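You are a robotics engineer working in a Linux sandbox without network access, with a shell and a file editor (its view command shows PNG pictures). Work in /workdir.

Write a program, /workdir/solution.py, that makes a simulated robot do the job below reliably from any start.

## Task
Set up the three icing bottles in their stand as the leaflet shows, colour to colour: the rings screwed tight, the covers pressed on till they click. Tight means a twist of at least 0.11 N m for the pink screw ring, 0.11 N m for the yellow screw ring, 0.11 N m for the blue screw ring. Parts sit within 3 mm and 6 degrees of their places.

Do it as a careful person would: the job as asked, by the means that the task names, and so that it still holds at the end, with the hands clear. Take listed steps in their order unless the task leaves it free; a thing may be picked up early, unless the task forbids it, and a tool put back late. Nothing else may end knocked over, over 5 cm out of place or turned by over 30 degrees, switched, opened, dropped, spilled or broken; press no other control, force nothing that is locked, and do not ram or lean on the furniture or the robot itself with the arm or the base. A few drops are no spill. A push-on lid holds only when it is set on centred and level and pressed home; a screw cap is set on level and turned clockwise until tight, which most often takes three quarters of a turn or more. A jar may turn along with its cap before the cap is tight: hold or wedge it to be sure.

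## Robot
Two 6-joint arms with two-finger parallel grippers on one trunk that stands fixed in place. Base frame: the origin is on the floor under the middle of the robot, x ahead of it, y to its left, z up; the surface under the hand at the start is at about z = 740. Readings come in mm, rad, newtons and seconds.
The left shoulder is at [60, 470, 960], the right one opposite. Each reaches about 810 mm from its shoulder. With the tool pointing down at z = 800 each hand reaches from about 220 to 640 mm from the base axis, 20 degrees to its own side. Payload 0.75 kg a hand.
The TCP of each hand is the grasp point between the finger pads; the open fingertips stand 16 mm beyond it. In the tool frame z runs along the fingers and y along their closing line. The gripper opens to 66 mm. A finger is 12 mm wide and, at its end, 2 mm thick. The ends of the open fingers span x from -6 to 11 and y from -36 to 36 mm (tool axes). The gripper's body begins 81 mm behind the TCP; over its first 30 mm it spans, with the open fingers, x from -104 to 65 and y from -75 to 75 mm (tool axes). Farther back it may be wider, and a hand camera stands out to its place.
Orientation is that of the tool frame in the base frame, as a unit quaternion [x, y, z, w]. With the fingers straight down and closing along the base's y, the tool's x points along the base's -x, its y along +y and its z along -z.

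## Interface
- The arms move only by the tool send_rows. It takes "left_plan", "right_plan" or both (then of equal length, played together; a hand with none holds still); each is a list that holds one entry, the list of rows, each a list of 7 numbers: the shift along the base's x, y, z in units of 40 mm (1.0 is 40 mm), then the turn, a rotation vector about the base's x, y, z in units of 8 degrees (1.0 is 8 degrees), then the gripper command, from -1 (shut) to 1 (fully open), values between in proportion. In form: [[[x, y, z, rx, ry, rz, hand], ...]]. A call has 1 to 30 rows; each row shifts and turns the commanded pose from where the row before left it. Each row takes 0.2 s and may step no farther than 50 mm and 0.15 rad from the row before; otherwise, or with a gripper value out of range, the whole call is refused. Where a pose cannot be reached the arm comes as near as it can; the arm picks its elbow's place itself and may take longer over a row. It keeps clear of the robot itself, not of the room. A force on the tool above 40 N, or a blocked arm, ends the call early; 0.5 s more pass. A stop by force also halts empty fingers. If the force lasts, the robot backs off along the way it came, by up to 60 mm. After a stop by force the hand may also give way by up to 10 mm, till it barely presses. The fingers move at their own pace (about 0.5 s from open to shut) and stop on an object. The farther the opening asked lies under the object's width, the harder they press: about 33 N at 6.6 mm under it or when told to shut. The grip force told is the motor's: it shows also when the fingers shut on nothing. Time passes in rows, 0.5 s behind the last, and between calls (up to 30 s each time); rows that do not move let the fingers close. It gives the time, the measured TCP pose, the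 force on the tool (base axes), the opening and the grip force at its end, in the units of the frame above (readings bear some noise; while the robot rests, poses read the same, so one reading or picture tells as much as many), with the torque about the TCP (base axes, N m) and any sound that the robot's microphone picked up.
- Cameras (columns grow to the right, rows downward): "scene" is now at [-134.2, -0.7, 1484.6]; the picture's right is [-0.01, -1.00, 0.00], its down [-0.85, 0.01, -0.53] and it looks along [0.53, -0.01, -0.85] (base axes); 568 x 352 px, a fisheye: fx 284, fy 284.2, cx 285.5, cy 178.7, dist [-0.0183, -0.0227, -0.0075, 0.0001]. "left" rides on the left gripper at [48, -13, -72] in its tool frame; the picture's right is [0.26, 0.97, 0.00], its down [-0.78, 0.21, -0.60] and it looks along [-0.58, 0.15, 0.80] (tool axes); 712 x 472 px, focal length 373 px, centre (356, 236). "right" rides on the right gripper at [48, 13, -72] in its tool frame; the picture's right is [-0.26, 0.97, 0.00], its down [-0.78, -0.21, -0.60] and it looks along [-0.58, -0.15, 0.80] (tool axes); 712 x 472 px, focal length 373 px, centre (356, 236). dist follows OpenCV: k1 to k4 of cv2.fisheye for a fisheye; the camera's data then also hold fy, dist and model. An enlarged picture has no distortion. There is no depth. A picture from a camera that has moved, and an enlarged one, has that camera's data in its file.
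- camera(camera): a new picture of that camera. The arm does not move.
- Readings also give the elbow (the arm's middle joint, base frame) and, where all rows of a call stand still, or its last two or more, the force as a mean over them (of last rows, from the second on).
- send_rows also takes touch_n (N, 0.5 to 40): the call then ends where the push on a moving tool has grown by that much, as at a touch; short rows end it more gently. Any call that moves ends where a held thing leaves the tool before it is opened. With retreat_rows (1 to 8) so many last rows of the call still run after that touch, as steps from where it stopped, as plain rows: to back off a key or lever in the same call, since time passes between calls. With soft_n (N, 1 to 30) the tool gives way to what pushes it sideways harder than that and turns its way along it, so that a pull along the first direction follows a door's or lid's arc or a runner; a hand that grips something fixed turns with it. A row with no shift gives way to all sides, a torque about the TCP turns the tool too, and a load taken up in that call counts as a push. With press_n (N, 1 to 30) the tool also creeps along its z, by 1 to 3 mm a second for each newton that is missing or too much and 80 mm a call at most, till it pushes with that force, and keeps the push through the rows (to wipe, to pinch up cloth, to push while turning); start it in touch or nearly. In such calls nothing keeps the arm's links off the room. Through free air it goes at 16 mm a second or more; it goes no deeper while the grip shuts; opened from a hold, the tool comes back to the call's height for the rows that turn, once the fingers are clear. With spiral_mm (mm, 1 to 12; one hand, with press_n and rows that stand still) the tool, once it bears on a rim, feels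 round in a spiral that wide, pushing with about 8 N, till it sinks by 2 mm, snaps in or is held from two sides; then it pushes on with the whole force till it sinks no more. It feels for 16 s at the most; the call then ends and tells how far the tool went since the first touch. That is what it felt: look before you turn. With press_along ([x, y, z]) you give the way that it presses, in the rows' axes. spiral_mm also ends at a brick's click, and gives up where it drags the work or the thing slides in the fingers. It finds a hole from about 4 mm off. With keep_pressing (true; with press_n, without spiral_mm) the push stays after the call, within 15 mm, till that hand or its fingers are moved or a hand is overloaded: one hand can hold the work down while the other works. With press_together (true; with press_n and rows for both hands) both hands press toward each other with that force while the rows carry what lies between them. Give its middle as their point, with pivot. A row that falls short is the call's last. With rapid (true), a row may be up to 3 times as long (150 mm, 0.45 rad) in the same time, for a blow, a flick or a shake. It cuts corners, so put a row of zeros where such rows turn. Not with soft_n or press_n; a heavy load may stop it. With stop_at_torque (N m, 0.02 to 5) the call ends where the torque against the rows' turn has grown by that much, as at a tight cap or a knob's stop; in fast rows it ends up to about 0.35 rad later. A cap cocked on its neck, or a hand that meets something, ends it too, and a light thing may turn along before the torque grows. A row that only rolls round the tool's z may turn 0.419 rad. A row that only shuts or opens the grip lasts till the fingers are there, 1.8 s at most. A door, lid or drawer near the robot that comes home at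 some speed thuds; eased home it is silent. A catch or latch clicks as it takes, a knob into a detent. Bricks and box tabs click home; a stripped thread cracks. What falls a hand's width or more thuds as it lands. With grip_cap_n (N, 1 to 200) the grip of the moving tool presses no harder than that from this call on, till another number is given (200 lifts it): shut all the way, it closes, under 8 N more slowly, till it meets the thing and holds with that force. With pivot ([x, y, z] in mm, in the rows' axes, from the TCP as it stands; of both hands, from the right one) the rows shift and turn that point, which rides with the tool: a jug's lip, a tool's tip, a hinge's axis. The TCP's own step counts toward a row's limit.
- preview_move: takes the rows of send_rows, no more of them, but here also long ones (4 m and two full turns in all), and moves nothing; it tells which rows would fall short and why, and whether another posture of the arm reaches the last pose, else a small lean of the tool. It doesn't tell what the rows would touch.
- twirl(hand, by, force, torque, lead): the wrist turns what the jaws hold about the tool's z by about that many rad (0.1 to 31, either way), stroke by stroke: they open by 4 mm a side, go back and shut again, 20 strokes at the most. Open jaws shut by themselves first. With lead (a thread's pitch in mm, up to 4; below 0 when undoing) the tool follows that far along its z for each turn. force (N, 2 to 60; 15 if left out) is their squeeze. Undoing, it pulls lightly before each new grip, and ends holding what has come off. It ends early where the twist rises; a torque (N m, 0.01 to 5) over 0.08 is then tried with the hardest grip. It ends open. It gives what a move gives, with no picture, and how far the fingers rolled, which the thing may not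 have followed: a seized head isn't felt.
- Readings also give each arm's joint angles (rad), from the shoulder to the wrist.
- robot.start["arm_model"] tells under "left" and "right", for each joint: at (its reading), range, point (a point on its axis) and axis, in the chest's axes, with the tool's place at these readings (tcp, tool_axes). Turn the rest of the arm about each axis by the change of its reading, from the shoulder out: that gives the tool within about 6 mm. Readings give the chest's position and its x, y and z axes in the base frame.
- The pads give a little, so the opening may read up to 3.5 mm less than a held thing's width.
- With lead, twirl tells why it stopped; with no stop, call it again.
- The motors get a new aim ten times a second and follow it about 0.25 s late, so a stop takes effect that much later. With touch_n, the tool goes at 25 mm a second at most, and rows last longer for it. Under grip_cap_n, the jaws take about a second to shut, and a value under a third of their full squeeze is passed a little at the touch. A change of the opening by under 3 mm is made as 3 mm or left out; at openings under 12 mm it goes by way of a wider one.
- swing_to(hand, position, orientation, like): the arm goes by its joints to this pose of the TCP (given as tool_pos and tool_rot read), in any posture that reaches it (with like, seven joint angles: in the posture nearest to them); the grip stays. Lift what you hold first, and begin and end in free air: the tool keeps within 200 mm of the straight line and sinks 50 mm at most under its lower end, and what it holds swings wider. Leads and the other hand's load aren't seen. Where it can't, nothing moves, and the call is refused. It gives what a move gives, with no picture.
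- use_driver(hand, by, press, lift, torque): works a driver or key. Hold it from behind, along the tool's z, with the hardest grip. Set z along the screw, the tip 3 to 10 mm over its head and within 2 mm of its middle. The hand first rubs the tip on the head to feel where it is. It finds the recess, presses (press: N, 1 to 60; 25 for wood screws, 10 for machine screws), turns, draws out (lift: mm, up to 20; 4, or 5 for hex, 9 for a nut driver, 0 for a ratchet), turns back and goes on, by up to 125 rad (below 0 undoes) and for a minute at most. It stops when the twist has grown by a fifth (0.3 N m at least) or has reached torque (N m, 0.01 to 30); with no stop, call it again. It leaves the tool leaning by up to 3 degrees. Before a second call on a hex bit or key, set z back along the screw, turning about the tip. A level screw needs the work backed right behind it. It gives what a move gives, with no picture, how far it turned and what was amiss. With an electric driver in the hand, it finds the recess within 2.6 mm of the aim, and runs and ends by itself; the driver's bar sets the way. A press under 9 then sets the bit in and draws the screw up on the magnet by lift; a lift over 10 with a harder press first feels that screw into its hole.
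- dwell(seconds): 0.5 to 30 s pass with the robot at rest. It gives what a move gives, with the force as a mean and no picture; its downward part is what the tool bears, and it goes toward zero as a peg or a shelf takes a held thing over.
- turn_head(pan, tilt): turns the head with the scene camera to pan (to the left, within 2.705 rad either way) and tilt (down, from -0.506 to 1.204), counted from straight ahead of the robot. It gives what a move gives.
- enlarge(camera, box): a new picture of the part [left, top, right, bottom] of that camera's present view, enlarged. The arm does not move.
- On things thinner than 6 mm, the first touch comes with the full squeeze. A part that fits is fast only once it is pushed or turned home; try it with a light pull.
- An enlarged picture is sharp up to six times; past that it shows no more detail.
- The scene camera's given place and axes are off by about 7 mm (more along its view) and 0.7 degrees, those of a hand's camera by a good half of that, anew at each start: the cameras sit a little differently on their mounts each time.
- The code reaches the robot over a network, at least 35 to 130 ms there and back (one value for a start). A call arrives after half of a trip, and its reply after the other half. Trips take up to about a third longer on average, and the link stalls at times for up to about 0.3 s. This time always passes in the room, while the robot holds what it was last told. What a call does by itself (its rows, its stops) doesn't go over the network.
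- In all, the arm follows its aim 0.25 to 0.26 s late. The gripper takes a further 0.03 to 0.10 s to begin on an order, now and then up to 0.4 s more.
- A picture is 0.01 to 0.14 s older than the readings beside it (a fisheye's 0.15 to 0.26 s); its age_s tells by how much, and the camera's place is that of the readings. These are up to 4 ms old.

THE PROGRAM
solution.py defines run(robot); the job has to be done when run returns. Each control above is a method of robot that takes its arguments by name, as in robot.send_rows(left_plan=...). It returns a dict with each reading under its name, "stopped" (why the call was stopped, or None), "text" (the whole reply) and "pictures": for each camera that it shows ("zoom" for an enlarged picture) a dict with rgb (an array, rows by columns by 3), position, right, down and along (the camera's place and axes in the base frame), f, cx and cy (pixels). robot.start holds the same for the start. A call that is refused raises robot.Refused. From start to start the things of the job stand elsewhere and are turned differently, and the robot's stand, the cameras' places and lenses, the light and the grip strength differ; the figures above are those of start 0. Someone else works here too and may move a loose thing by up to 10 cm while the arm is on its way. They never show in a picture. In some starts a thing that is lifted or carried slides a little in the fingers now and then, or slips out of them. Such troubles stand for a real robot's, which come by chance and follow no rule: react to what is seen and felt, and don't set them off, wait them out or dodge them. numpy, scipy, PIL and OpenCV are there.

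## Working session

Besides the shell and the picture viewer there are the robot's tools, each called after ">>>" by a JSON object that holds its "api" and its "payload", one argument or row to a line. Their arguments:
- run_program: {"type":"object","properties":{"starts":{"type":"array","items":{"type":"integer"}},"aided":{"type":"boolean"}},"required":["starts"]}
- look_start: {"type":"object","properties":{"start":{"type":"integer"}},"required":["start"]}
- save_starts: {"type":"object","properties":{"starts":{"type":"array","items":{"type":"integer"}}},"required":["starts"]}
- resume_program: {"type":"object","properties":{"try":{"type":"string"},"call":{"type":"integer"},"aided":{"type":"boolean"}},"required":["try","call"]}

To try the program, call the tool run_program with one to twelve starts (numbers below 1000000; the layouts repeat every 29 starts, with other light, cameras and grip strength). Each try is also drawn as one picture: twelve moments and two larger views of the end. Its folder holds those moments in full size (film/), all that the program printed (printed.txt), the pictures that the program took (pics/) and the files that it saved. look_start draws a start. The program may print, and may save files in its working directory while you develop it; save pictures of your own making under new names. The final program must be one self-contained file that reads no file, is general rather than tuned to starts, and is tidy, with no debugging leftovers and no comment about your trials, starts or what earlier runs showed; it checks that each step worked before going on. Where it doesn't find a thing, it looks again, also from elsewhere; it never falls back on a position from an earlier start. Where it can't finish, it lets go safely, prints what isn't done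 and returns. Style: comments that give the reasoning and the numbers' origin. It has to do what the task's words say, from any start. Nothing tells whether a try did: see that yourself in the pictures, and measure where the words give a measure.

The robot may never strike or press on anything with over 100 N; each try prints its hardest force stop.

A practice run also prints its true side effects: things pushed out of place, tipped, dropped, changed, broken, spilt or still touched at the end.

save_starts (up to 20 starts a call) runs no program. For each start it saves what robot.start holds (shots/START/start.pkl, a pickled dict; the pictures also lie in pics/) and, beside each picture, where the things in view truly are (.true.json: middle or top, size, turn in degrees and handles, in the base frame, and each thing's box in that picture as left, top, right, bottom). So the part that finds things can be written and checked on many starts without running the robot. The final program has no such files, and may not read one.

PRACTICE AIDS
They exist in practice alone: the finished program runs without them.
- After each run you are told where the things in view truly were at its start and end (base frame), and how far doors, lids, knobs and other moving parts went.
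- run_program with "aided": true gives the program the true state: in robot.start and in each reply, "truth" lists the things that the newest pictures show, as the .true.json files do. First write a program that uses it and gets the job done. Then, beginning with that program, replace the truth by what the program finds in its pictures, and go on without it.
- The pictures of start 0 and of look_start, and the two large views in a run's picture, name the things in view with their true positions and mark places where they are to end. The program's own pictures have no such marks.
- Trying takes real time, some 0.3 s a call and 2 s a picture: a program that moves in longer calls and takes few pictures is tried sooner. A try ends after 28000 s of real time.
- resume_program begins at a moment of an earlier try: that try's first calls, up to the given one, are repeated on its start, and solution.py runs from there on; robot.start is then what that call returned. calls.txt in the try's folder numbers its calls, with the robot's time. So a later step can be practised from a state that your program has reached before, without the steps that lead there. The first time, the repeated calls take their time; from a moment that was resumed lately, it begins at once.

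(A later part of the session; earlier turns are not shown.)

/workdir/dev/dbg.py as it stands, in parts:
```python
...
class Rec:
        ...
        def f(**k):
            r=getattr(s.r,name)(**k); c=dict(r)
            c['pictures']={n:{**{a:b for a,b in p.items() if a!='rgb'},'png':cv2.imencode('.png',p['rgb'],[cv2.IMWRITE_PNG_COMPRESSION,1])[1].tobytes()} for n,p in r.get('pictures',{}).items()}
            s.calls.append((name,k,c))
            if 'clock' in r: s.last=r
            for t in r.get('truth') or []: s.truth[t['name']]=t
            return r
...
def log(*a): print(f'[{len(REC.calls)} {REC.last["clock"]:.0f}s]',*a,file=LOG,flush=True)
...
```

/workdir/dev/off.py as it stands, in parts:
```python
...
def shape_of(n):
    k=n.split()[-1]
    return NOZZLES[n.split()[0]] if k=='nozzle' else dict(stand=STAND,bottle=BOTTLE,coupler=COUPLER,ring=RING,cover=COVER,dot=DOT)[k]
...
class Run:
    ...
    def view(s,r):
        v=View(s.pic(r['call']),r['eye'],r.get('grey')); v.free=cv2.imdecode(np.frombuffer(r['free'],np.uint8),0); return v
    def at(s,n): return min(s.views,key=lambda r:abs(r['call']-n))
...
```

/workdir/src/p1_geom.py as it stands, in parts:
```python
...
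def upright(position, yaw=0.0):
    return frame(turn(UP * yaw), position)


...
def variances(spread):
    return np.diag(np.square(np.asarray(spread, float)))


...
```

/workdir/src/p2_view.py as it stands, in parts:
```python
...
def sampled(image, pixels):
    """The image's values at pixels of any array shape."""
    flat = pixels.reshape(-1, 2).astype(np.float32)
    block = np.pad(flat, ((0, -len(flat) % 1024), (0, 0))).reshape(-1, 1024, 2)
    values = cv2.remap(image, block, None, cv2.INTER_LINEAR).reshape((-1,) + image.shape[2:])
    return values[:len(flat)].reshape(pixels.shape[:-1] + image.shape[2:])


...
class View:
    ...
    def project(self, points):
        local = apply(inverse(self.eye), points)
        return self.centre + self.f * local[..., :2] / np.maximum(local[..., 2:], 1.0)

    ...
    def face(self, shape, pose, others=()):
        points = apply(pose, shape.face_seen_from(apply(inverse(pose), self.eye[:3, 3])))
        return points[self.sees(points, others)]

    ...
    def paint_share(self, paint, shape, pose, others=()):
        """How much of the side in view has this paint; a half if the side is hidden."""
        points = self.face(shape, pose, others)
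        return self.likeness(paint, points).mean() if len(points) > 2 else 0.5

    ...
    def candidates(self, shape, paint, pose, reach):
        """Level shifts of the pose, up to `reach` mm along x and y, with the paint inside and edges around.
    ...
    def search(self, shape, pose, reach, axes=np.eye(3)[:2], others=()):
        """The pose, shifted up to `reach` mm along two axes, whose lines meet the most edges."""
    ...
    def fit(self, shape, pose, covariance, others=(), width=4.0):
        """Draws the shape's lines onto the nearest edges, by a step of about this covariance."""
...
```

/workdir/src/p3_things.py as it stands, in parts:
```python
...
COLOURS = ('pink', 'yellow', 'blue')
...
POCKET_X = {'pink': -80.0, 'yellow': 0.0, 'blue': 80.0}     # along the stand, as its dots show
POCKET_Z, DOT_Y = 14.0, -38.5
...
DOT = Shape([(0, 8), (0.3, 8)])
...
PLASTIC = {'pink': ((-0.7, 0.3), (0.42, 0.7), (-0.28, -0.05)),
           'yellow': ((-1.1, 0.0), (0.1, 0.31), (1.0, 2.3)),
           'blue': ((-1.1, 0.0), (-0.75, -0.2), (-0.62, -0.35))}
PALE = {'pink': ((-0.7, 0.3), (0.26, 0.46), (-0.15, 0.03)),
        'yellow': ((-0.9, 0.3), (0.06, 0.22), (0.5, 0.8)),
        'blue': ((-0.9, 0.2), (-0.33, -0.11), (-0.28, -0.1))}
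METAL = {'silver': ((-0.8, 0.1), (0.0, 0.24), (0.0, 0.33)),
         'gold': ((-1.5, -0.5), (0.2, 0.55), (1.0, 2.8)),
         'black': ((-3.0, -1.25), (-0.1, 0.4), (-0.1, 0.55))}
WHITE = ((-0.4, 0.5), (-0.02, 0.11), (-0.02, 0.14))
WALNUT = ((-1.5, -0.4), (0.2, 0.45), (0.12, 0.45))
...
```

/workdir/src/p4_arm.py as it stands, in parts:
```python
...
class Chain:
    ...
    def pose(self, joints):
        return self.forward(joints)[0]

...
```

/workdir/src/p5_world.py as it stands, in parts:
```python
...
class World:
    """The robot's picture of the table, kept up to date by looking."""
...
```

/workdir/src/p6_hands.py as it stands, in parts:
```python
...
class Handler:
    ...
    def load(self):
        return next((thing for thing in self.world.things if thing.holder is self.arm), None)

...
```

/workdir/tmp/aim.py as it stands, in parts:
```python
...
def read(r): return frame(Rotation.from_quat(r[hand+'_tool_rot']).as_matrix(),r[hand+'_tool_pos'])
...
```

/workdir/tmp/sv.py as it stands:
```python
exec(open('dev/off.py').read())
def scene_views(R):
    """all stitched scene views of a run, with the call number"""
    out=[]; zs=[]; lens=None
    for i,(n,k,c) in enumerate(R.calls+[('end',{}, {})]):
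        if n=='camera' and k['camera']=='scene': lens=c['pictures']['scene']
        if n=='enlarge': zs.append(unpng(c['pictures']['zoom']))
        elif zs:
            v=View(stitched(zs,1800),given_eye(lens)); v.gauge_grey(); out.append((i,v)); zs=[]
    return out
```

```bash
cd /workdir && cat src/p7*.py; cat dev/dbg.py dev/j1.py dev/ed.py tmp/o2.py
```

```text
# ---------------------------------------------------------------- the job

class Job:
    """The leaflet's steps in their order, each for all three bottles.

    No arm reaches both its board and all of the stand where that stands. So the
    stand is slid to the left arm, then to the right one, and at last back again.
    """
    TRIES = 6
    # All pockets then lie within 480 mm of that arm's shoulder, where it follows its aim well.
    BY_LEFT, MIDWAY, BY_RIGHT = (340, 160), (330, 0), (335, -160)

    def __init__(self, robot):
        self.world = world = World(robot)
        self.hands = left, right = Handler(world, world.left), Handler(world, world.right)
        self.home = None        # the stand's pose before it was first slid
        self.spot = None        # where the stand has been slid for the work at hand
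        self.steps = steps = []
        for c in ('yellow', 'blue', 'pink'):
            steps.append((f'{c} bottle in its pocket', left, self.mount, world.bottles[c],
                          Seat(world.stand, (POCKET_X[c], 0, POCKET_Z), 26, 28)))
            if c == 'yellow':
                steps.append(('stand slid to the left arm', left, self.slide_to, self.BY_LEFT))
        for c, coupler in zip(COLOURS, world.couplers):
            steps.append((f'coupler on the {c} bottle', left, self.mount, coupler,
                          Seat(world.bottles[c], (0, 0, 72), 10, 8.5)))
        steps.append(('stand handed over', left, self.slide_to, self.MIDWAY))
        steps.append(('stand slid to the right arm', right, self.slide_to, self.BY_RIGHT))
        for c in COLOURS:
            steps.append((f'{NOZZLE_OF[c]} nozzle on the {c} bottle', right, self.mount, world.nozzles[c],
                          Seat(world.bottles[c], (0, 0, 85), 11, 10)))
        for c in COLOURS:
            steps.append((f'{c} ring screwed tight', right, self.screw_on, world.rings[c], world.bottles[c]))
        for c in COLOURS:
            steps.append((f'{c} cover clicked on', right, self.click_on, world.covers[c], world.rings[c]))
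        steps.append(('stand handed back', right, self.slide_to, self.MIDWAY))
        steps.append(('stand slid back to its place', left, self.slide_home))

    # ---- the steps; each can be taken up again after a mishap

    def mount(self, hand, thing, seat):
        if not thing.in_hand():
            self.world.seek(hand.arm, thing)
            hand.pick(thing, seat)
        hand.set_in(thing, seat)
        hand.check(thing, seat)

    def screw_on(self, hand, ring, bottle):
        tight = Seat(bottle, (0, 0, 71), THREAD_TURNS * PITCH + 6)
        loose = Seat(bottle, (0, 0, 71 + THREAD_TURNS * PITCH), 8, 12)
        if ring.holder is not bottle or ring.pose[2, 3] > loose.pose[2, 3] + 2:
            self.mount(hand, ring, loose)
        twist = hand.screw(ring, tight)
        hand.check(ring, tight)
        if twist < hand.TIGHT:
            raise Trouble(f'the {ring.name} does not get tight')

    def click_on(self, hand, cover, ring):
        seat = Seat(ring, (0, 0, 20), 5.5, 3)       # it rests a millimetre above where it clicks
        if cover.holder is not ring or cover.pose[2, 3] > seat.pose[2, 3] + 2:
            hand.arm.sounds = ''
            self.mount(hand, cover, seat)
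        if not hand.press(cover):
            hand.check(cover, seat)
            raise Trouble(f'the {cover.name} does not click')

    def slide_to(self, hand, spot):
        """Slides the stand to the spot, or nearer the robot if something is in the way."""
        self.overlook(hand)
        pose = self.world.stand.pose
        if self.home is None:
            self.home = pose
        routes = []
        for x in range(spot[0], 255, -10):
            # From between the boards it first comes straight toward the robot.
            places = [(x, pose[1, 3])] * int(pose[0, 3] > spot[0] + 40) + [(x, spot[1])]
            routes.append([upright((*place, TABLE), self.squared(pose)) for place in places])
        self.slide(hand, routes)
        self.spot = spot, self.world.stand.pose

    def slide_home(self, hand):
        """Slides the stand back to its place, or as near it as there is room."""
        self.overlook(hand)
        pose = self.world.stand.pose
        shifts = sorted(itertools.product(range(0, -151, -10), range(-60, 61, 10), [0]), key=np.linalg.norm)
        goals = [shifted(self.home, shift) for shift in shifts]
        self.slide(hand, [[upright((pose[0, 3], goal[1, 3], TABLE), self.squared(pose)), goal] for goal in goals])

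    @staticmethod
    def squared(pose):
        return np.copysign(np.pi / 2, yaw_of(pose))

    def slide(self, hand, routes):
        """Takes the route with the most room; of two that are about as good, the one that ends nearer the first."""
        self.spot = None
        hand.slide_stand(min(routes, key=lambda route: hand.crowding(route)
                             + 0.02 * np.linalg.norm((route[-1] - routes[0][-1])[:3, 3])))

    # ---- keeping track

    def prepare(self):
        """Calibrates the arms and the cameras on the things of the job.

        A thing that is moved meanwhile would pass for an error of an arm; then it is all done again.
        """
        world = self.world
        world.forget()
        for arm in (world.left, world.right):
            side = np.sign(arm.chain.shoulder[1])
            arm.travel(frame(pointing(-side * np.pi / 2, 0), (330, side * 230, 960)), 960)
            world.gauge_fingers(arm)
            self.park(arm)
        world.survey()
        bottles, rings, nozzles = (list(kind.values()) for kind in (world.bottles, world.rings, world.nozzles))
        world.calibrate(world.left, [(bottles, [(260, 0, 10), (230, 45, 0), (230, -45, 5)]),
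                                     (world.couplers, [(220, 0, 0)]),
                                     ([world.stand], [(280, 0, 10), (250, 55, 10), (220, -30, 15)])])
        self.park(world.left)
        world.calibrate(world.right, [(rings, [(280, 0, 10), (240, 50, 0), (240, -50, 10), (220, 0, 25)]),
                                      ([world.stand], [(330, 0, 25)]),
                                      (nozzles, [(220, -20, 0)])])
        self.park(world.right)
        return not self.overlook(self.hands[0])

    @staticmethod
    def park(arm):
        """Takes the arm out of the way of the other one and of the scene camera."""
        pose = frame(pointing(0, 0), (320, np.sign(arm.chain.shoulder[1]) * 500, 980))
        if np.linalg.norm(arm.tool()[:3, 3] - pose[:3, 3]) > 40:
            arm.travel(pose, 980)

    def overlook(self, hand):
        """Brings the picture of the table up to date. Tells whether something has been moved."""
        self.park(hand.arm)
        moved = self.world.survey()
        self.world.seek(hand.arm, self.world.stand)
        return moved

    def recover(self, hand, afresh):
        """Gets the hand clear after a mishap and looks over the table. Afresh, it first puts its part down."""
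        hand.get_clear()
        self.overlook(hand)
        strayed = self.spot and np.linalg.norm((self.world.stand.pose - self.spot[1])[:3, 3]) > 40
        if hand.load() and (afresh or strayed):
            hand.put_down(hand.load())
        if strayed:
            self.slide_to(hand, self.spot[0])

    def next_step(self):
        _, hand, action, *arguments = self.steps[0]
        for attempt in range(self.TRIES):
            try:
                if attempt:
                    self.recover(hand, attempt % 2 == 0)
                for other in self.hands:
                    if other is not hand:
                        self.park(other.arm)
                action(hand, *arguments)
                del self.steps[0]
                return
            except Trouble:
                if attempt == self.TRIES - 1:
                    raise

    def work(self):
        for attempt in range(3):
            try:
                if self.prepare():
                    break
            except Trouble:
                if attempt == 2:
                    raise
                self.leave()
        while self.steps:
            self.next_step()

    def leave(self):
        """Leaves both hands empty and out of the way."""
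        for hand in self.hands:
            try:
                hand.get_clear()
                if hand.load():
                    hand.put_down(hand.load())
                self.park(hand.arm)
            except Trouble as trouble:
                print(f'The {hand.arm.hand} hand could not be put away: {trouble}.')


def run(robot):
    job = Job(robot)
    try:
        job.work()
    except Trouble as trouble:
        print(f'Stopped: {trouble}.')
    job.leave()
    print('Not done: ' + ', '.join(step[0] for step in job.steps) + '.' if job.steps else 'All three bottles are set up.')


# ======================= development hooks
import pickle, time, traceback
np.set_printoptions(precision=2,suppress=True,linewidth=170)
class Rec:
    """records all calls, for offline replay"""
    def __init__(s,robot):
        s.r=robot; s.start=robot.start; s.Refused=robot.Refused; s.calls=[]; s.last=robot.start; s.truth={}
    def __getattr__(s,name):
        def f(**k):
            r=getattr(s.r,name)(**k); c=dict(r)
            c['pictures']={n:{**{a:b for a,b in p.items() if a!='rgb'},'png':cv2.imencode('.png',p['rgb'],[cv2.IMWRITE_PNG_COMPRESSION,1])[1].tobytes()} for n,p in r.get('pictures',{}).items()}
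            s.calls.append((name,k,c))
            if 'clock' in r: s.last=r
            for t in r.get('truth') or []: s.truth[t['name']]=t
            return r
        return f
    def save(s): pickle.dump((s.start,s.calls),open('calls.pkl','wb'))
LOG=open('log.txt','w'); REC=None; VIEWS=[]
def log(*a): print(f'[{len(REC.calls)} {REC.last["clock"]:.0f}s]',*a,file=LOG,flush=True)
def snap(w,view,extra=()):
    VIEWS.append(dict(call=len(REC.calls),eye=view.eye.copy(),free=cv2.imencode('.png',view.free)[1].tobytes(),grey=view.grey,held=[t.name for t in w.things if t.in_hand()],things=[(t.name,t.place().copy()) for t in w.things if t.is_located()]+list(extra)))
_sight=World.sight
def sight(self,camera,view,thing,*a,**k):
    p0=thing.place().copy(); f=_sight(self,camera,view,thing,*a,**k)
    log('   sight',thing.name,'HELD' if thing.in_hand() else '','NONE' if f is None else f'sup {f.support:.2f} len {f.length:.0f} chi {f.surprise:.1f} miss {step_between(p0,f.pose)[:3]} {np.degrees(step_between(p0,f.pose)[3:])} -> {thing.pose[:3,3]}')
    return f
World.sight=sight
_look=World.look
def look(self,arm,*a,**k):
    r=_look(self,arm,*a,**k); snap(self,r[0])
    log('look',arm.hand,arm.tool()[:3,3],'off',np.degrees(arm.offsets.value),'play',arm.play.value*1000,'mount',step_between(arm.given_mount,arm.mount.pose)[:3],np.degrees(step_between(arm.given_mount,arm.mount.pose)[3:]))
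    return r
World.look=look
_follow=Arm.follow
DATA=[]
def follow(self,path,loaded=False):
    _follow(self,path,loaded); DATA.append(dict(hand=self.hand,q=self.joints,lead=self.lead(),ways=self.ways,runs=self.runs,known=self.aim_is_known,loaded=loaded,n=len(REC.calls),op=self.opening)); r=self.reply; e=step_between(self.chain.pose(path[-1]),self.tool())
    log(' move',self.hand[0],len(path),'at',self.tool()[:3,3].round(1),'err',e[:3].round(1),'dq',np.round((self.true_joints()-path[-1])*1000).astype(int),'sag',np.round(self.extra_sag*1000).astype(int),'' if self.aim_is_known else '?','op',self.opening,r.get('sound',''))
_home=Arm.home_in
def home_in(self,point,target):
    n=len(REC.calls); e0=apply(self.tool(),point)-target; _home(self,point,target); log(' home',e0.round(1),'->',(apply(self.tool(),point)-target).round(1),len(REC.calls)-n,'calls')
Arm.home_in=home_in
_feel=Arm.feel_down
def feel_down(self,depth,force):
    p=self.tool()[:3,3]; r=_feel(self,depth,force); log(' feel',round(depth,1),force,r,'moved',(self.tool()[:3,3]-p).round(1),'F',self.reply[self.hand+'_force'],self.reply.get('sound','')); return r
Arm.feel_down=feel_down
Arm.follow=follow
run0=run
def run(robot):
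    global REC
    REC=Rec(robot)
    try: main(REC)
    except Exception as e: log(traceback.format_exc()); print('EXC',repr(e))
    finally: REC.save(); pickle.dump(VIEWS,open('views.pkl','wb')); pickle.dump(DATA,open('data.pkl','wb'))
import io
class _P(pickle.Pickler):
    def persistent_id(s,o):
        if isinstance(o,Rec): return ('rec',)
        if isinstance(o,type) and globals().get(o.__name__) is o and o.__module__==World.__module__: return ('g',o.__name__)
        if isinstance(o,Shape) and not any(o is b[0] for b in getattr(s,'boards',())):
            for k,v in globals().items():
                if v is o and k.isupper(): return ('g',k)
            for k,v in NOZZLES.items():
                if v is o: return ('n',k)
class _U(pickle.Unpickler):
    def persistent_load(s,p): return REC if p[0]=='rec' else globals()[p[1]] if p[0]=='g' else NOZZLES[p[1]]
BASE=[0]
def ckpt(o,tag=''):
    n=BASE[0]+len(REC.calls); _P(open(f'ck{n}.pkl','wb')).dump(o); log('CHECKPOINT',n,tag)
def restore(run,n):
    BASE[0]=n; return _U(open(f'/workdir/runs/{run}/ck{n}.pkl','rb')).load()
def truth(*names):
    for t in REC.calls[-1][2].get('truth') or []:
        if 'yaw' in t and any(n in t['name'] for n in names): log('   TRUTH',t['name'],t['centre'],'yaw',t['yaw'],'tilt',t['tilt'],t['foot_top_z'],{k:v for k,v in t.items() if k not in('name','centre','yaw','tilt','foot_top_z','size','box')} or '')
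_grip=Arm.grip
def grip(self,o,**k):
    r=_grip(self,o,**k); log(' grip',o,'->',self.opening,r[self.hand+'_grip_force'],'F',r[self.hand+'_force'],'at',self.tool()[:3,3],r['stopped'] or '',r.get('sound','')); return r
Arm.grip=grip
def show(arm,tag=''):
    r=arm.reply; h=arm.hand; t=[l for l in r['text'].split('\n') if not l.startswith(('left','right','clock','chest','head','truth'))]
    log(tag,'at',arm.tool()[:3,3],'F',r[h+'_force'],'M',r[h+'_moment'],'op',arm.opening,r['stopped'] or '',t or '')
_ti=Trouble.__init__
def ti(self,*a):
    _ti(self,*a); log('TROUBLE',a); print('T:',len(REC.calls),*a); truth('stand','board')
Trouble.__init__=ti
_sv=World.survey
def survey(self):
    r=_sv(self); miss=[t.name for t in self.things if not t.is_located()]; log('SURVEY',r,'missing',miss,[(p[:2,3].round(),round(np.degrees(yaw_of(p)))) for s,p in self.boards])
    if miss: print('missing',len(REC.calls),miss)
    return r
World.survey=survey
_prep=Job.prepare
def prepare(self):
    r=_prep(self)
    if not r: print('prepared again',len(REC.calls))
    return r
Job.prepare=prepare
_next=Job.next_step
def next_step(self):
    log('STEP',self.steps[0][0]); ckpt(self,self.steps[0][0]); _next(self)
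Job.next_step=next_step
_inspect=World.inspect
def inspect(self,arm,thing,rise):
    f=_inspect(self,arm,thing,rise); p=None if f is None else inverse(thing.place())@f.pose
    log('INSPECT',thing.name,None if f is None else f'sup {f.support:.2f} len {f.length:.0f} off {p[:3,3]} lean {np.degrees(lean_of(p)):.1f}'); truth(*tname(thing)); return f
World.inspect=inspect
def tname(t):
    a=t.name.split()
    return [{'bottle':a[0]+' icing','ring':a[0]+' screw','cover':a[0]+' nozzle cover','nozzle':t.name}.get(a[-1],a[-1])]
_lu=Handler.line_up
def line_up(self,thing,seat,*a):
    _lu(self,thing,seat,*a); log('LINED',thing.name,a,'miss',self.miss(thing,seat),'at',thing.place()[:3,3],'seat',seat.place()[:3,3],'tilt %.0f'%np.degrees(np.pi-lean_of(self.arm.tool())),'lean %.1f'%np.degrees(lean_of(thing.place()))); truth(*tname(thing),*tname(seat.base))
Handler.line_up=line_up
_rb=Arm.roll_by
def roll_by(self,a,**k):
    q=self.roll(); r=_rb(self,a,**k); log(' roll %.2f got %.2f'%(a,self.roll()-q),r,'twist %.2f'%self.twist(),'at',self.tool()[:3,3].round(1),'lean %.1f'%np.degrees(np.pi-lean_of(self.tool())),self.reply.get('heard','')); return r
Arm.roll_by=roll_by
_lo=Arm.lean_on
def lean_on(self,d):
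    r=_lo(self,d); log(' lean',self.tool()[:3,3].round(1),r[self.hand+'_force'],r.get('heard',''),r['stopped'] or ''); return r
Arm.lean_on=lean_on
_ss=Handler.slide_stand
def slide_stand(self,w):
    log('ROUTE',[p[:2,3] for p in w],self.crowding(w)); _ss(self,w); log('SLID',self.world.stand.pose[:3,3],np.degrees(yaw_of(self.world.stand.pose)),'goal',w[-1][:3,3]); truth('stand','icing')
Handler.slide_stand=slide_stand
import sys
def main(robot):
    run0(robot); print(len(REC.calls))
def sub(f,a,b,n=1):
    f=f if '/' in f else __import__('glob').glob(f'src/{f}*.py')[0]
    s=open(f).read(); assert s.count(a)>=1,(f,a); assert n!=1 or s.count(a)==1,('many',f,a); open(f,'w').write(s.replace(a,b))
def between(f,a,b,new):
    """replace from a up to (not including) b; b=None: to the end"""
    f=f if '/' in f else __import__('glob').glob(f'src/{f}*.py')[0]
    s=open(f).read(); i=s.index(a); j=len(s) if b is None else s.index(b,i+1); open(f,'w').write(s[:i]+new+s[j:])
exec(open('dev/off.py').read())
# usage: o2.py run:call ... 
ims=[]; R={}
for a in sys.argv[1:]:
    r,n=a.split(':'); R.setdefault(r,Run(r)); im=R[r].overlay(int(n),1); cv2.putText(im,r,(80,18),0,.6,(255,255,255),2); ims.append(im)
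tile(ims,2)
```

```bash
cd /workdir && ls runs | grep 033; python3 tmp/o2.py 033_start30:46 033_start30:48 033_start30:50 033_start30:52; for r in runs/033*; do echo $r; grep -n "SEEK\|TROUBLE" $r/log.txt | awk '{print $1,$3,$4,$5,$6,$7,$8,$9,$10,$11}' | head -14; done
```

```text
033_start27
033_start30
033_start31
033_start4
runs/033_start27
25:[34 SEEK coupler (array([560., 510.]), 200) [490.16 421.71 747. ]
38:[38 SEEK stand (array([560., 510.]), 200) None   
45:[40 SEEK stand (array([560., 340.]), 200) None   
51:[42 SEEK stand (array([380., 510.]), 200) None   
57:[44 SEEK stand (array([380., 340.]), 200) None   
62:[46 SEEK stand (array([560., 170.]), 200) None   
71:[48 SEEK stand (array([380., 170.]), 200) None   
79:[50 SEEK stand (array([560., 0.]), 200) None   
88:[52 SEEK stand (array([380., 0.]), 200) None   
97:[54 SEEK stand (array([ 560., -170.]), 200) None  
104:[56 SEEK stand (array([ 380., -170.]), 200) None  
110:[58 SEEK stand (array([ 380., -340.]), 200) None  
112:[58 TROUBLE ('the stand is not to be found',) 
140:[92 SEEK coupler (array([560., 510.]), 200) [490.04 421.84 747. ]
runs/033_start30
25:[34 SEEK coupler (array([560., 510.]), 200) [509.14 405.22 747. ]
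38:[38 SEEK stand (array([560., 510.]), 200) None   
45:[40 SEEK stand (array([560., 340.]), 200) None   
50:[42 SEEK stand (array([380., 510.]), 200) None   
56:[44 SEEK stand (array([380., 340.]), 200) None   
61:[46 SEEK stand (array([560., 170.]), 200) None   
68:[48 SEEK stand (array([380., 170.]), 200) None   
74:[50 SEEK stand (array([560., 0.]), 200) None   
83:[52 SEEK stand (array([380., 0.]), 200) None   
92:[54 SEEK stand (array([ 560., -170.]), 200) None  
100:[56 SEEK stand (array([ 380., -170.]), 200) None  
102:[56 TROUBLE ('the stand is not to be found',) 
130:[90 SEEK coupler (array([560., 510.]), 200) [517.76 336.29 747. ]
142:[94 SEEK stand (array([560., 510.]), 200) None   
runs/033_start31
25:[34 SEEK coupler (array([560., 510.]), 200) [530.66 421.3 747. ]
38:[38 SEEK stand (array([560., 510.]), 200) None   
44:[40 SEEK stand (array([560., 340.]), 200) None   
50:[42 SEEK stand (array([380., 510.]), 200) None   
55:[44 SEEK stand (array([380., 340.]), 200) None   
60:[46 SEEK stand (array([560., 170.]), 200) None   
69:[48 SEEK stand (array([380., 170.]), 200) [519.53 111.42 739.91] 
259:[181 SEEK pink bottle (array([560., 510.]), 200) None  
264:[183 SEEK pink bottle (array([560., 340.]), 200) None  
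268:[185 SEEK pink bottle (array([380., 510.]), 200) None  
273:[187 SEEK pink bottle (array([380., 340.]), 200) None  
277:[189 SEEK pink bottle (array([560., 170.]), 200) None  
289:[191 SEEK pink bottle (array([380., 170.]), 200) None  
296:[193 SEEK pink bottle (array([560., 0.]), 200) None  
runs/033_start4
25:[34 SEEK coupler (array([560., 510.]), 200) [526.76 486.36 747. ]
37:[38 SEEK stand (array([560., 510.]), 200) None   
43:[40 SEEK stand (array([560., 340.]), 200) None   
50:[42 SEEK stand (array([380., 510.]), 200) None   
55:[44 SEEK stand (array([380., 340.]), 200) None   
60:[46 SEEK stand (array([560., 170.]), 200) None   
69:[48 SEEK stand (array([380., 170.]), 200) None   
76:[50 SEEK stand (array([560., 0.]), 200) None   
85:[52 SEEK stand (array([380., 0.]), 200) None   
94:[54 SEEK stand (array([ 560., -170.]), 200) None  
102:[56 SEEK stand (array([ 380., -170.]), 200) None  
108:[58 SEEK stand (array([ 380., -340.]), 200) None  
110:[58 TROUBLE ('the stand is not to be found',) 
138:[92 SEEK coupler (array([560., 510.]), 200) [526.67 486.29 747. ]
```

View /workdir/tmp/m.png

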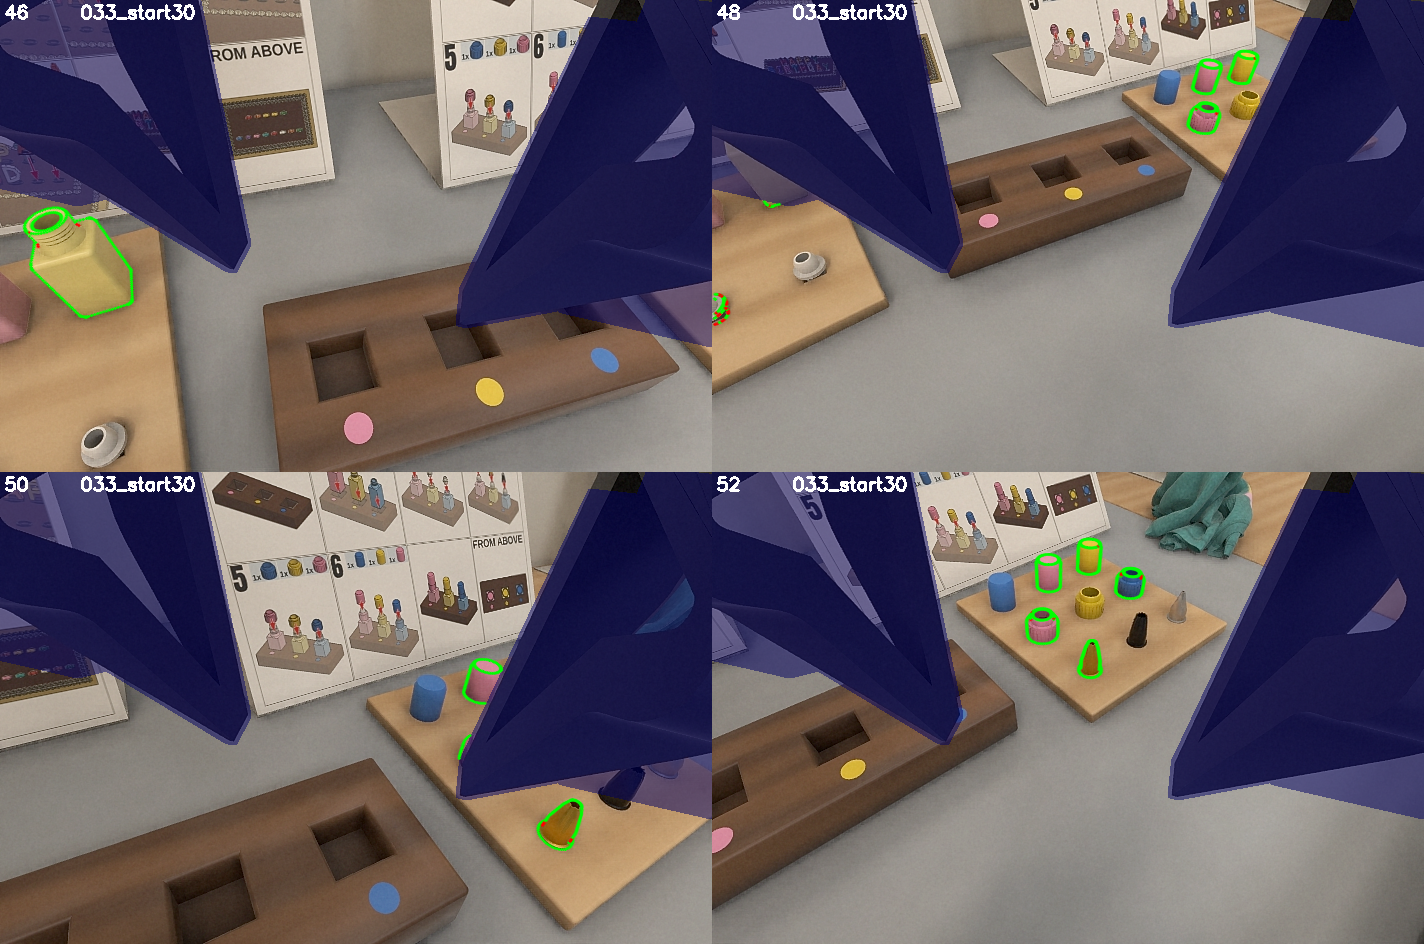

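```bash
cd /workdir && cat dev/off.py; cat tmp/b1.py | head -50
```

```text
import glob,sys,time,copy
for f in sorted(glob.glob('src/p[0-9]*.py'))+['dev/viz.py','dev/shapes.py']: exec(compile(open(f).read(),f,'exec'))
def unpng(p):
    p=dict(p); p['rgb']=cv2.imdecode(np.frombuffer(p.pop('png'),np.uint8),1); return p
def shape_of(n):
    k=n.split()[-1]
    return NOZZLES[n.split()[0]] if k=='nozzle' else dict(stand=STAND,bottle=BOTTLE,coupler=COUPLER,ring=RING,cover=COVER,dot=DOT)[k]
def kind(n): return n.split()[0] if n.endswith('nozzle') else n.split()[-1]
class Run:
    def __init__(s,d):
        s.d=d=d if '/' in d else 'runs/'+d; s.start,s.calls=pickle.load(open(d+'/calls.pkl','rb')); s.views=pickle.load(open(d+'/views.pkl','rb'))
    def pic(s,n):
        while not s.calls[n-1][2]['pictures']: n-=1
        return unpng(list(s.calls[n-1][2]['pictures'].values())[0])
    def view(s,r):
        v=View(s.pic(r['call']),r['eye'],r.get('grey')); v.free=cv2.imdecode(np.frombuffer(r['free'],np.uint8),0); return v
    def at(s,n): return min(s.views,key=lambda r:abs(r['call']-n))
    def overlay(s,n,scale=1,crop=None):
        r=s.at(n); im=draw(s.view(r),[(shape_of(a),p) for a,p in r['things']],scale)
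        if crop: im=im[crop[1]*scale:crop[3]*scale,crop[0]*scale:crop[2]*scale]
        im=im[::-1,::-1].copy(); cv2.putText(im,str(r['call']),(4,18),0,.6,(255,255,255),2); return im
exec(open('tmp/sv.py').read())
class Fake:
    def __init__(s,R): s.start=R.start; s.lens=[c for n,k,c in R.calls if n=='camera' and k['camera']=='scene'][0]
    def turn_head(s,**k): pass
    def camera(s,**k): return s.lens
for r in sys.argv[1:]:
  for d in sorted(glob.glob('runs/'+r+'*')):
    R=Run(d); vs=scene_views(R); w=World(Fake(R))
    tr={}
    for t in R.start.get('truth') or []: tr.setdefault(t['name'],t)
    for n,k,c in R.calls[:vs[0][0]]:
        for t in c.get('truth') or []: tr.setdefault(t['name'],t)
    def hv(area,v=vs[0][1]): v.eye=w.head.eye(); return v
    w.head.view=hv; t0=time.time(); m=w.survey(); t1=time.time()
    sh=w.stand.pose[:2,3]-tr['bottle stand']['centre'][:2]
    print(d[5:],'%.1fs'%(t1-t0),[t.name for t in w.things if t.pose is None],[t.name for t in w.things if t.pose is not None and abs(t.pose[2,3]-t.level)>1],[( (p[:2,3]-sh).round().tolist(),(2*s.levels[0,2:]+4).round().tolist(),round(np.degrees(yaw_of(p)))) for s,p in w.boards],tr['bottle board']['centre'][:2],tr['bottle board']['yaw'],'again',w.survey(),[t.name for t in w.things if t.pose is None])
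```

```bash
cd /workdir && cat > tmp/k1.py <<'E'
exec(open('dev/off.py').read())
np.set_printoptions(precision=2,suppress=True,linewidth=170)
for a in sys.argv[1:]:
    r,n=a.split(':'); R=Run(r); rec=R.at(int(n)); v=R.view(rec)
    st=[t for t in R.start['truth'] if t['name']=='bottle stand'][0]
    print(a,st['centre'],st['yaw'],'grey',v.grey)
    for c in COLOURS:
        cs=v.candidates(DOT,PLASTIC[c],upright((st['centre'][0],st['centre'][1],780)),200)
        print(' ',c,len(cs))
        for s in cs[:3]:
            g=v.search(DOT,s,5); f=v.fit(DOT,g,variances([6,6,6,.01,.01,.2]),(),3)
            logs=np.log((sampled(v.smooth,v.project(v.face(DOT,f.pose)))+3)/(v.grey+3))@np.array([[1/3,1/3,1/3],[1,-1,0],[0,1,-1]]).T
            print('    ',s[:3,3],f.pose[:3,3],'sup %.2f len %.0f paint %.2f'%(f.support,f.length,v.paint_share(PLASTIC[c],DOT,f.pose)),np.median(logs,axis=0) if len(logs) else '')
E
python3 tmp/k1.py 033_start30:46 033_start30:48 033_start27:46 033_start27:48 033_start4:46 033_start4:48
```

```text
033_start30:46 [523.0, 115.0, 760.0] -92.0 grey [125.11 121.13 115.55]
  pink 1
     [479. 194. 780.] [479.51 194.24 780.27] sup 0.99 len 50 paint 1.00 [ 0.26  0.45 -0.17]
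  yellow 1
     [479. 113. 780.] [477.14 114.28 780.45] sup 0.99 len 50 paint 0.42 [0.14 0.16 0.92]
  blue 1
     [476.  35. 780.] [474.96  33.42 779.63] sup 0.99 len 50 paint 1.00 [-0.07 -0.33 -0.42]
033_start30:48 [523.0, 115.0, 760.0] -92.0 grey [125.11 121.13 115.55]
  pink 4
     [479. 194. 780.] [479.53 195.03 779.17] sup 1.00 len 50 paint 1.00 [ 0.2   0.44 -0.13]
     [533. -85. 780.] [536.69 -86.79 780.31] sup 0.74 len 50 paint 1.00 [ 0.04  0.53 -0.19]
     [506. -67. 780.] [504.48 -68.35 779.77] sup 0.56 len 50 paint 0.84 [-0.25  0.58 -0.14]
  yellow 1
     [476. 116. 780.] [476.7  115.29 780.07] sup 1.00 len 50 paint 0.40 [0.04 0.17 0.9 ]
  blue 2
     [575. -67. 780.] [574.28 -67.13 779.13] sup 0.51 len 50 paint 0.62 [-0.65 -0.31 -0.42]
     [476.  35. 780.] [476.27  33.65 778.4 ] sup 1.00 len 50 paint 0.94 [-0.16 -0.22 -0.36]
033_start27:46 [548.0, 156.0, 760.0] -79.0 grey [138.88 130.51 114.85]
  pink 1
     [495. 229. 780.] [494.76 229.84 782.91] sup 0.99 len 50 paint 1.00 [ 0.09  0.46 -0.17]
  yellow 1
     [513. 151. 780.] [509.72 152.04 782.93] sup 0.99 len 50 paint 0.54 [0.   0.16 0.92]
  blue 0
033_start27:48 [548.0, 156.0, 760.0] -79.0 grey [138.88 130.51 114.85]
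  pink 1
     [495. 229. 780.] [495.   229.84 779.73] sup 1.00 len 24 paint 1.00 [ 0.17  0.44 -0.14]
  yellow 1
     [510. 151. 780.] [508.32 151.97 781.48] sup 1.00 len 50 paint 0.68 [0.02 0.17 0.95]
  blue 1
     [525.  73. 780.] [524.88  72.8  780.37] sup 1.00 len 50 paint 0.73 [-0.11 -0.16 -0.36]
033_start4:46 [537.0, 135.0, 760.0] -68.0 grey [139.9  136.41 125.89]
  pink 1
     [481. 199. 780.] [478.88 200.43 783.03] sup 1.00 len 50 paint 1.00 [ 0.12  0.46 -0.17]
  yellow 1
     [511. 127. 780.] [508.43 127.36 782.81] sup 1.00 len 50 paint 0.84 [-0.05  0.17  0.97]
  blue 0
033_start4:48 [537.0, 135.0, 760.0] -68.0 grey [139.9  136.41 125.89]
  pink 3
     [481. 202. 780.] [478.28 201.09 781.88] sup 1.00 len 50 paint 1.00 [-0.02  0.46 -0.14]
     [523. -65. 780.] [521.29 -61.86 778.3 ] sup 0.48 len 50 paint 0.80 [-0.42  0.59 -0.14]
     [538. -65. 780.] [541.27 -65.83 780.57] sup 0.48 len 50 paint 0.91 [-0.27  0.58 -0.16]
  yellow 1
     [511. 127. 780.] [509.03 127.08 780.9 ] sup 1.00 len 50 paint 0.78 [-0.17  0.18  0.95]
  blue 2
     [592. -59. 780.] [590.21 -59.72 779.12] sup 0.42 len 50 paint 0.62 [-0.78 -0.31 -0.43]
     [541.  52. 780.] [540.58  51.95 779.46] sup 1.00 len 50 paint 0.56 [-0.32 -0.14 -0.36]
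```

```bash
cd /workdir && cat tmp/sv.py; cat > tmp/k2.py <<'E'
exec(open('dev/off.py').read())
exec(open('tmp/sv.py').read())
from multiprocessing import Pool
M=np.array([[1/3,1/3,1/3],[1,-1,0],[0,1,-1]]).T
def one(d):
    R=Run(d); out=[]
    for rec in R.views[:12]+R.views[12::7]:
        v=R.view(rec); th=[(n,shape_of(n),p) for n,p in rec['things']]
        for i,(n,s,p) in enumerate(th):
            if n in rec['held']: continue
            oth=[(b,c) for j,(a,b,c) in enumerate(th) if j!=i]
            items=[(n,s,p)] if n!='stand' else [('stand',s,p)]+[(c+' dot',DOT,p@upright((POCKET_X[c],DOT_Y,40))) for c in COLOURS]
            for n,s,p in items:
                if n=='coupler': oth=oth+[(World.HOLE,p)]
                pts=v.face(s,p,oth)
                if len(pts)<8 or v.fit(s,p,variances([.3,.3,.3,.001,.001,.001]),oth,2).support<.6: continue
                logs=np.log((sampled(v.smooth,v.project(pts))+3)/(v.grey+3))@M
                out.append((n,d,rec['call'],logs))
    return out
with Pool(4) as P: res=sum(P.map(one,sorted(glob.glob('runs/031*')+glob.glob('runs/032*'))),[])
pickle.dump(res,open('tmp/cols.pkl','wb'))
E
nproc; time python3 tmp/k2.py; cat > tmp/k3.py <<'E'
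exec(open('dev/off.py').read())
np.set_printoptions(precision=2,suppress=True,linewidth=170)
res=pickle.load(open('tmp/cols.pkl','rb'))
def paint(n):
    a=n.split()
    if a[-1]=='dot': return globals().get('DOTS',PLASTIC)[a[0]]
    return WALNUT if n=='stand' else WHITE if n=='coupler' else PALE[a[0]] if a[1]=='bottle' else METAL[a[0]] if a[1]=='nozzle' else PLASTIC[a[0]]
for n in sorted({r[0] for r in res}):
    L=[r[3] for r in res if r[0]==n]; low,high=np.array(paint(n)).T
    sh=[np.exp(-.5*np.sum((np.maximum(np.maximum(low-c,c-high),0)/(.25,.05,.07))**2,-1)).mean() for c in L]
    med=np.array([np.median(c,0) for c in L])
    print('%-14s %4d share'%(n,len(L)),np.percentile(sh,[0,2,10,50]),'lo',np.percentile(med,1,axis=0),'hi',np.percentile(med,99,axis=0))
E
python3 tmp/k3.py
```

```text
exec(open('dev/off.py').read())
def scene_views(R):
    """all stitched scene views of a run, with the call number"""
    out=[]; zs=[]; lens=None
    for i,(n,k,c) in enumerate(R.calls+[('end',{}, {})]):
        if n=='camera' and k['camera']=='scene': lens=c['pictures']['scene']
        if n=='enlarge': zs.append(unpng(c['pictures']['zoom']))
        elif zs:
            v=View(stitched(zs,1800),given_eye(lens)); v.gauge_grey(); out.append((i,v)); zs=[]
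    return out
2
black nozzle    176 share [0.57 0.66 0.97 1.  ] lo [-2.13 -0.04 -0.15] hi [-1.29  0.31  0.47]
blue bottle     223 share [0.49 0.56 0.76 0.92] lo [-1.19 -0.26 -0.26] hi [ 0.06 -0.08 -0.11]
blue cover      236 share [0.98 0.99 1.   1.  ] lo [-0.97 -0.68 -0.56] hi [-0.51 -0.34 -0.43]
blue dot        177 share [0.62 0.67 0.79 1.  ] lo [-0.54 -0.46 -0.5 ] hi [-0.09 -0.16 -0.36]
blue ring       172 share [0.85 0.89 0.99 1.  ] lo [-0.93 -0.66 -0.56] hi [-0.3  -0.3  -0.41]
coupler         297 share [0.38 0.73 0.9  1.  ] lo [-0.51  0.02  0.02] hi [0.28 0.11 0.12]
gold nozzle      88 share [0.36 0.49 0.91 1.  ] lo [-1.22  0.22  0.88] hi [-0.74  0.5   2.24]
pink bottle     274 share [0.59 0.65 0.8  0.97] lo [-0.89  0.35 -0.13] hi [0.13 0.43 0.04]
pink cover      205 share [0.98 1.   1.   1.  ] lo [-0.51  0.51 -0.24] hi [-0.1   0.61 -0.12]
pink dot        218 share [0.48 0.92 1.   1.  ] lo [-0.25  0.4  -0.22] hi [ 0.21  0.54 -0.1 ]
pink ring       202 share [0.89 0.94 0.97 1.  ] lo [-0.65  0.51 -0.25] hi [-0.06  0.63 -0.1 ]
silver nozzle   104 share [0.65 0.7  0.96 0.99] lo [-0.56  0.04 -0.01] hi [-0.17  0.24  0.31]
stand           318 share [0.7  0.89 0.91 0.96] lo [-1.07  0.24  0.16] hi [-0.52  0.34  0.28]
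yellow bottle   349 share [0.59 0.69 0.82 1.  ] lo [-0.98  0.08  0.53] hi [0.13 0.28 0.68]
yellow cover    181 share [0.55 0.7  0.97 1.  ] lo [-1.26  0.15  1.35] hi [-0.36  0.28  1.77]
yellow dot      249 share [0.   0.03 0.13 0.68] lo [-0.6   0.14  0.78] hi [0.05 0.2  1.53]
yellow ring     245 share [0.82 0.92 1.   1.  ] lo [-1.03  0.15  1.37] hi [-0.38  0.29  1.81]
real	0m50.421s
user	1m34.792s
sys	0m2.997s
```

```bash
cd /workdir && python3 tmp/o2.py 033_start31:181 033_start31:183 033_start31:185 033_start31:187; sed -n 252,272p runs/033_start31/log.txt | cut -c1-200
```

```text
[179 278s] INSPECT blue bottle sup 0.95 len 305 off [-0.34  0.21  0.39] lean 0.3
[179 278s]    TRUTH blue icing bottle [338.0, 86.0, 795.0] yaw -179.0 tilt 0 [754.0, 836.0] 
[179 278s] STEP pink bottle in its pocket
[179 278s] CHECKPOINT 179 pink bottle in its pocket
[180 284s]  move l 20 at [478.6 481.5 938.2] err [-1.9  1.2 -0.5] dq [-2 -3  6 -3  1  3] sag [ 0  0 -2  0  0  2]  op 50.2 
[181 284s]    sight coupler  sup 0.92 len 180 chi 0.2 miss [ 0.38 -0.33 -0.12] [-0.03  0.1  -0.16] -> [531.88 416.3  747.02]
[181 284s] look left [478.55 481.62 938.14] off [ 1.49  0.4  -0.48 -3.06 -1.41  1.49] play [-0.07  0.06  0.13 -0.48  0.28 -0.01] mount [2.68 4.49 0.1 ] [-0.38  0.24 -0.05]
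[181 284s] SEEK pink bottle (array([560., 510.]), 200) None
[181 284s]    TRUTH pink icing bottle [640.0, 412.0, 795.0] yaw -93.0 tilt 0 [754.0, 836.0] 
[182 288s]  move l 8 at [472.4 336.8 935.9] err [-2.8 -1.2 -2.8] dq [ 4 -2 13  2 -8  4] sag [-1  1 -2  0  1  1]  op 50.2 
[183 288s]    sight coupler  sup 0.94 len 175 chi 0.2 miss [0.4  0.26 0.02] [-0.02 -0.04  0.13] -> [531.89 416.31 747.02]
[183 288s] look left [472.23 336.67 935.86] off [ 1.49  0.4  -0.48 -3.06 -1.41  1.49] play [0.04 0.1  0.17 0.37 0.32 0.05] mount [2.68 4.49 0.1 ] [-0.38  0.24 -0.05]
[183 288s] SEEK pink bottle (array([560., 340.]), 200) None
[183 288s]    TRUTH pink icing bottle [640.0, 412.0, 795.0] yaw -93.0 tilt 0 [754.0, 836.0] 
[184 292s]  move l 13 at [301.8 478.  936.7] err [-0.2  1.2 -2.1] dq [-4  5  3 -2 -5  3] sag [ 0  1 -3  0  2  1]  op 50.2 
[185 292s] look left [301.8  477.99 936.66] off [ 1.49  0.4  -0.48 -3.06 -1.41  1.49] play [0.   0.   0.01 0.01 0.01 0.  ] mount [2.68 4.49 0.1 ] [-0.38  0.24 -0.05]
[185 292s] SEEK pink bottle (array([380., 510.]), 200) None
[185 292s]    TRUTH pink icing bottle [640.0, 412.0, 795.0] yaw -93.0 tilt 0 [754.0, 836.0] 
[186 296s]  move l 11 at [296.4 348.1 939.6] err [ 0.8 -1.   0.9] dq [ 2  0 -3  0 -1  0] sag [ 0  1 -2  0  2  1]  op 50.2 
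[187 296s]    sight stand  sup 0.90 len 635 chi 3.1 miss [ 0.88 -1.2  -0.36] [-0.41 -0.21  0.12] -> [341.13 166.83 739.96]
[187 296s] look left [296.43 348.21 939.72] off [ 1.49  0.44 -0.54 -3.06 -1.38  1.49] play [ 0.01 -0.01  0.15 -0.72  1.16 -0.44] mount [2.68 4.51 0.1 ] [-0.37  0.24 -0.05]
```

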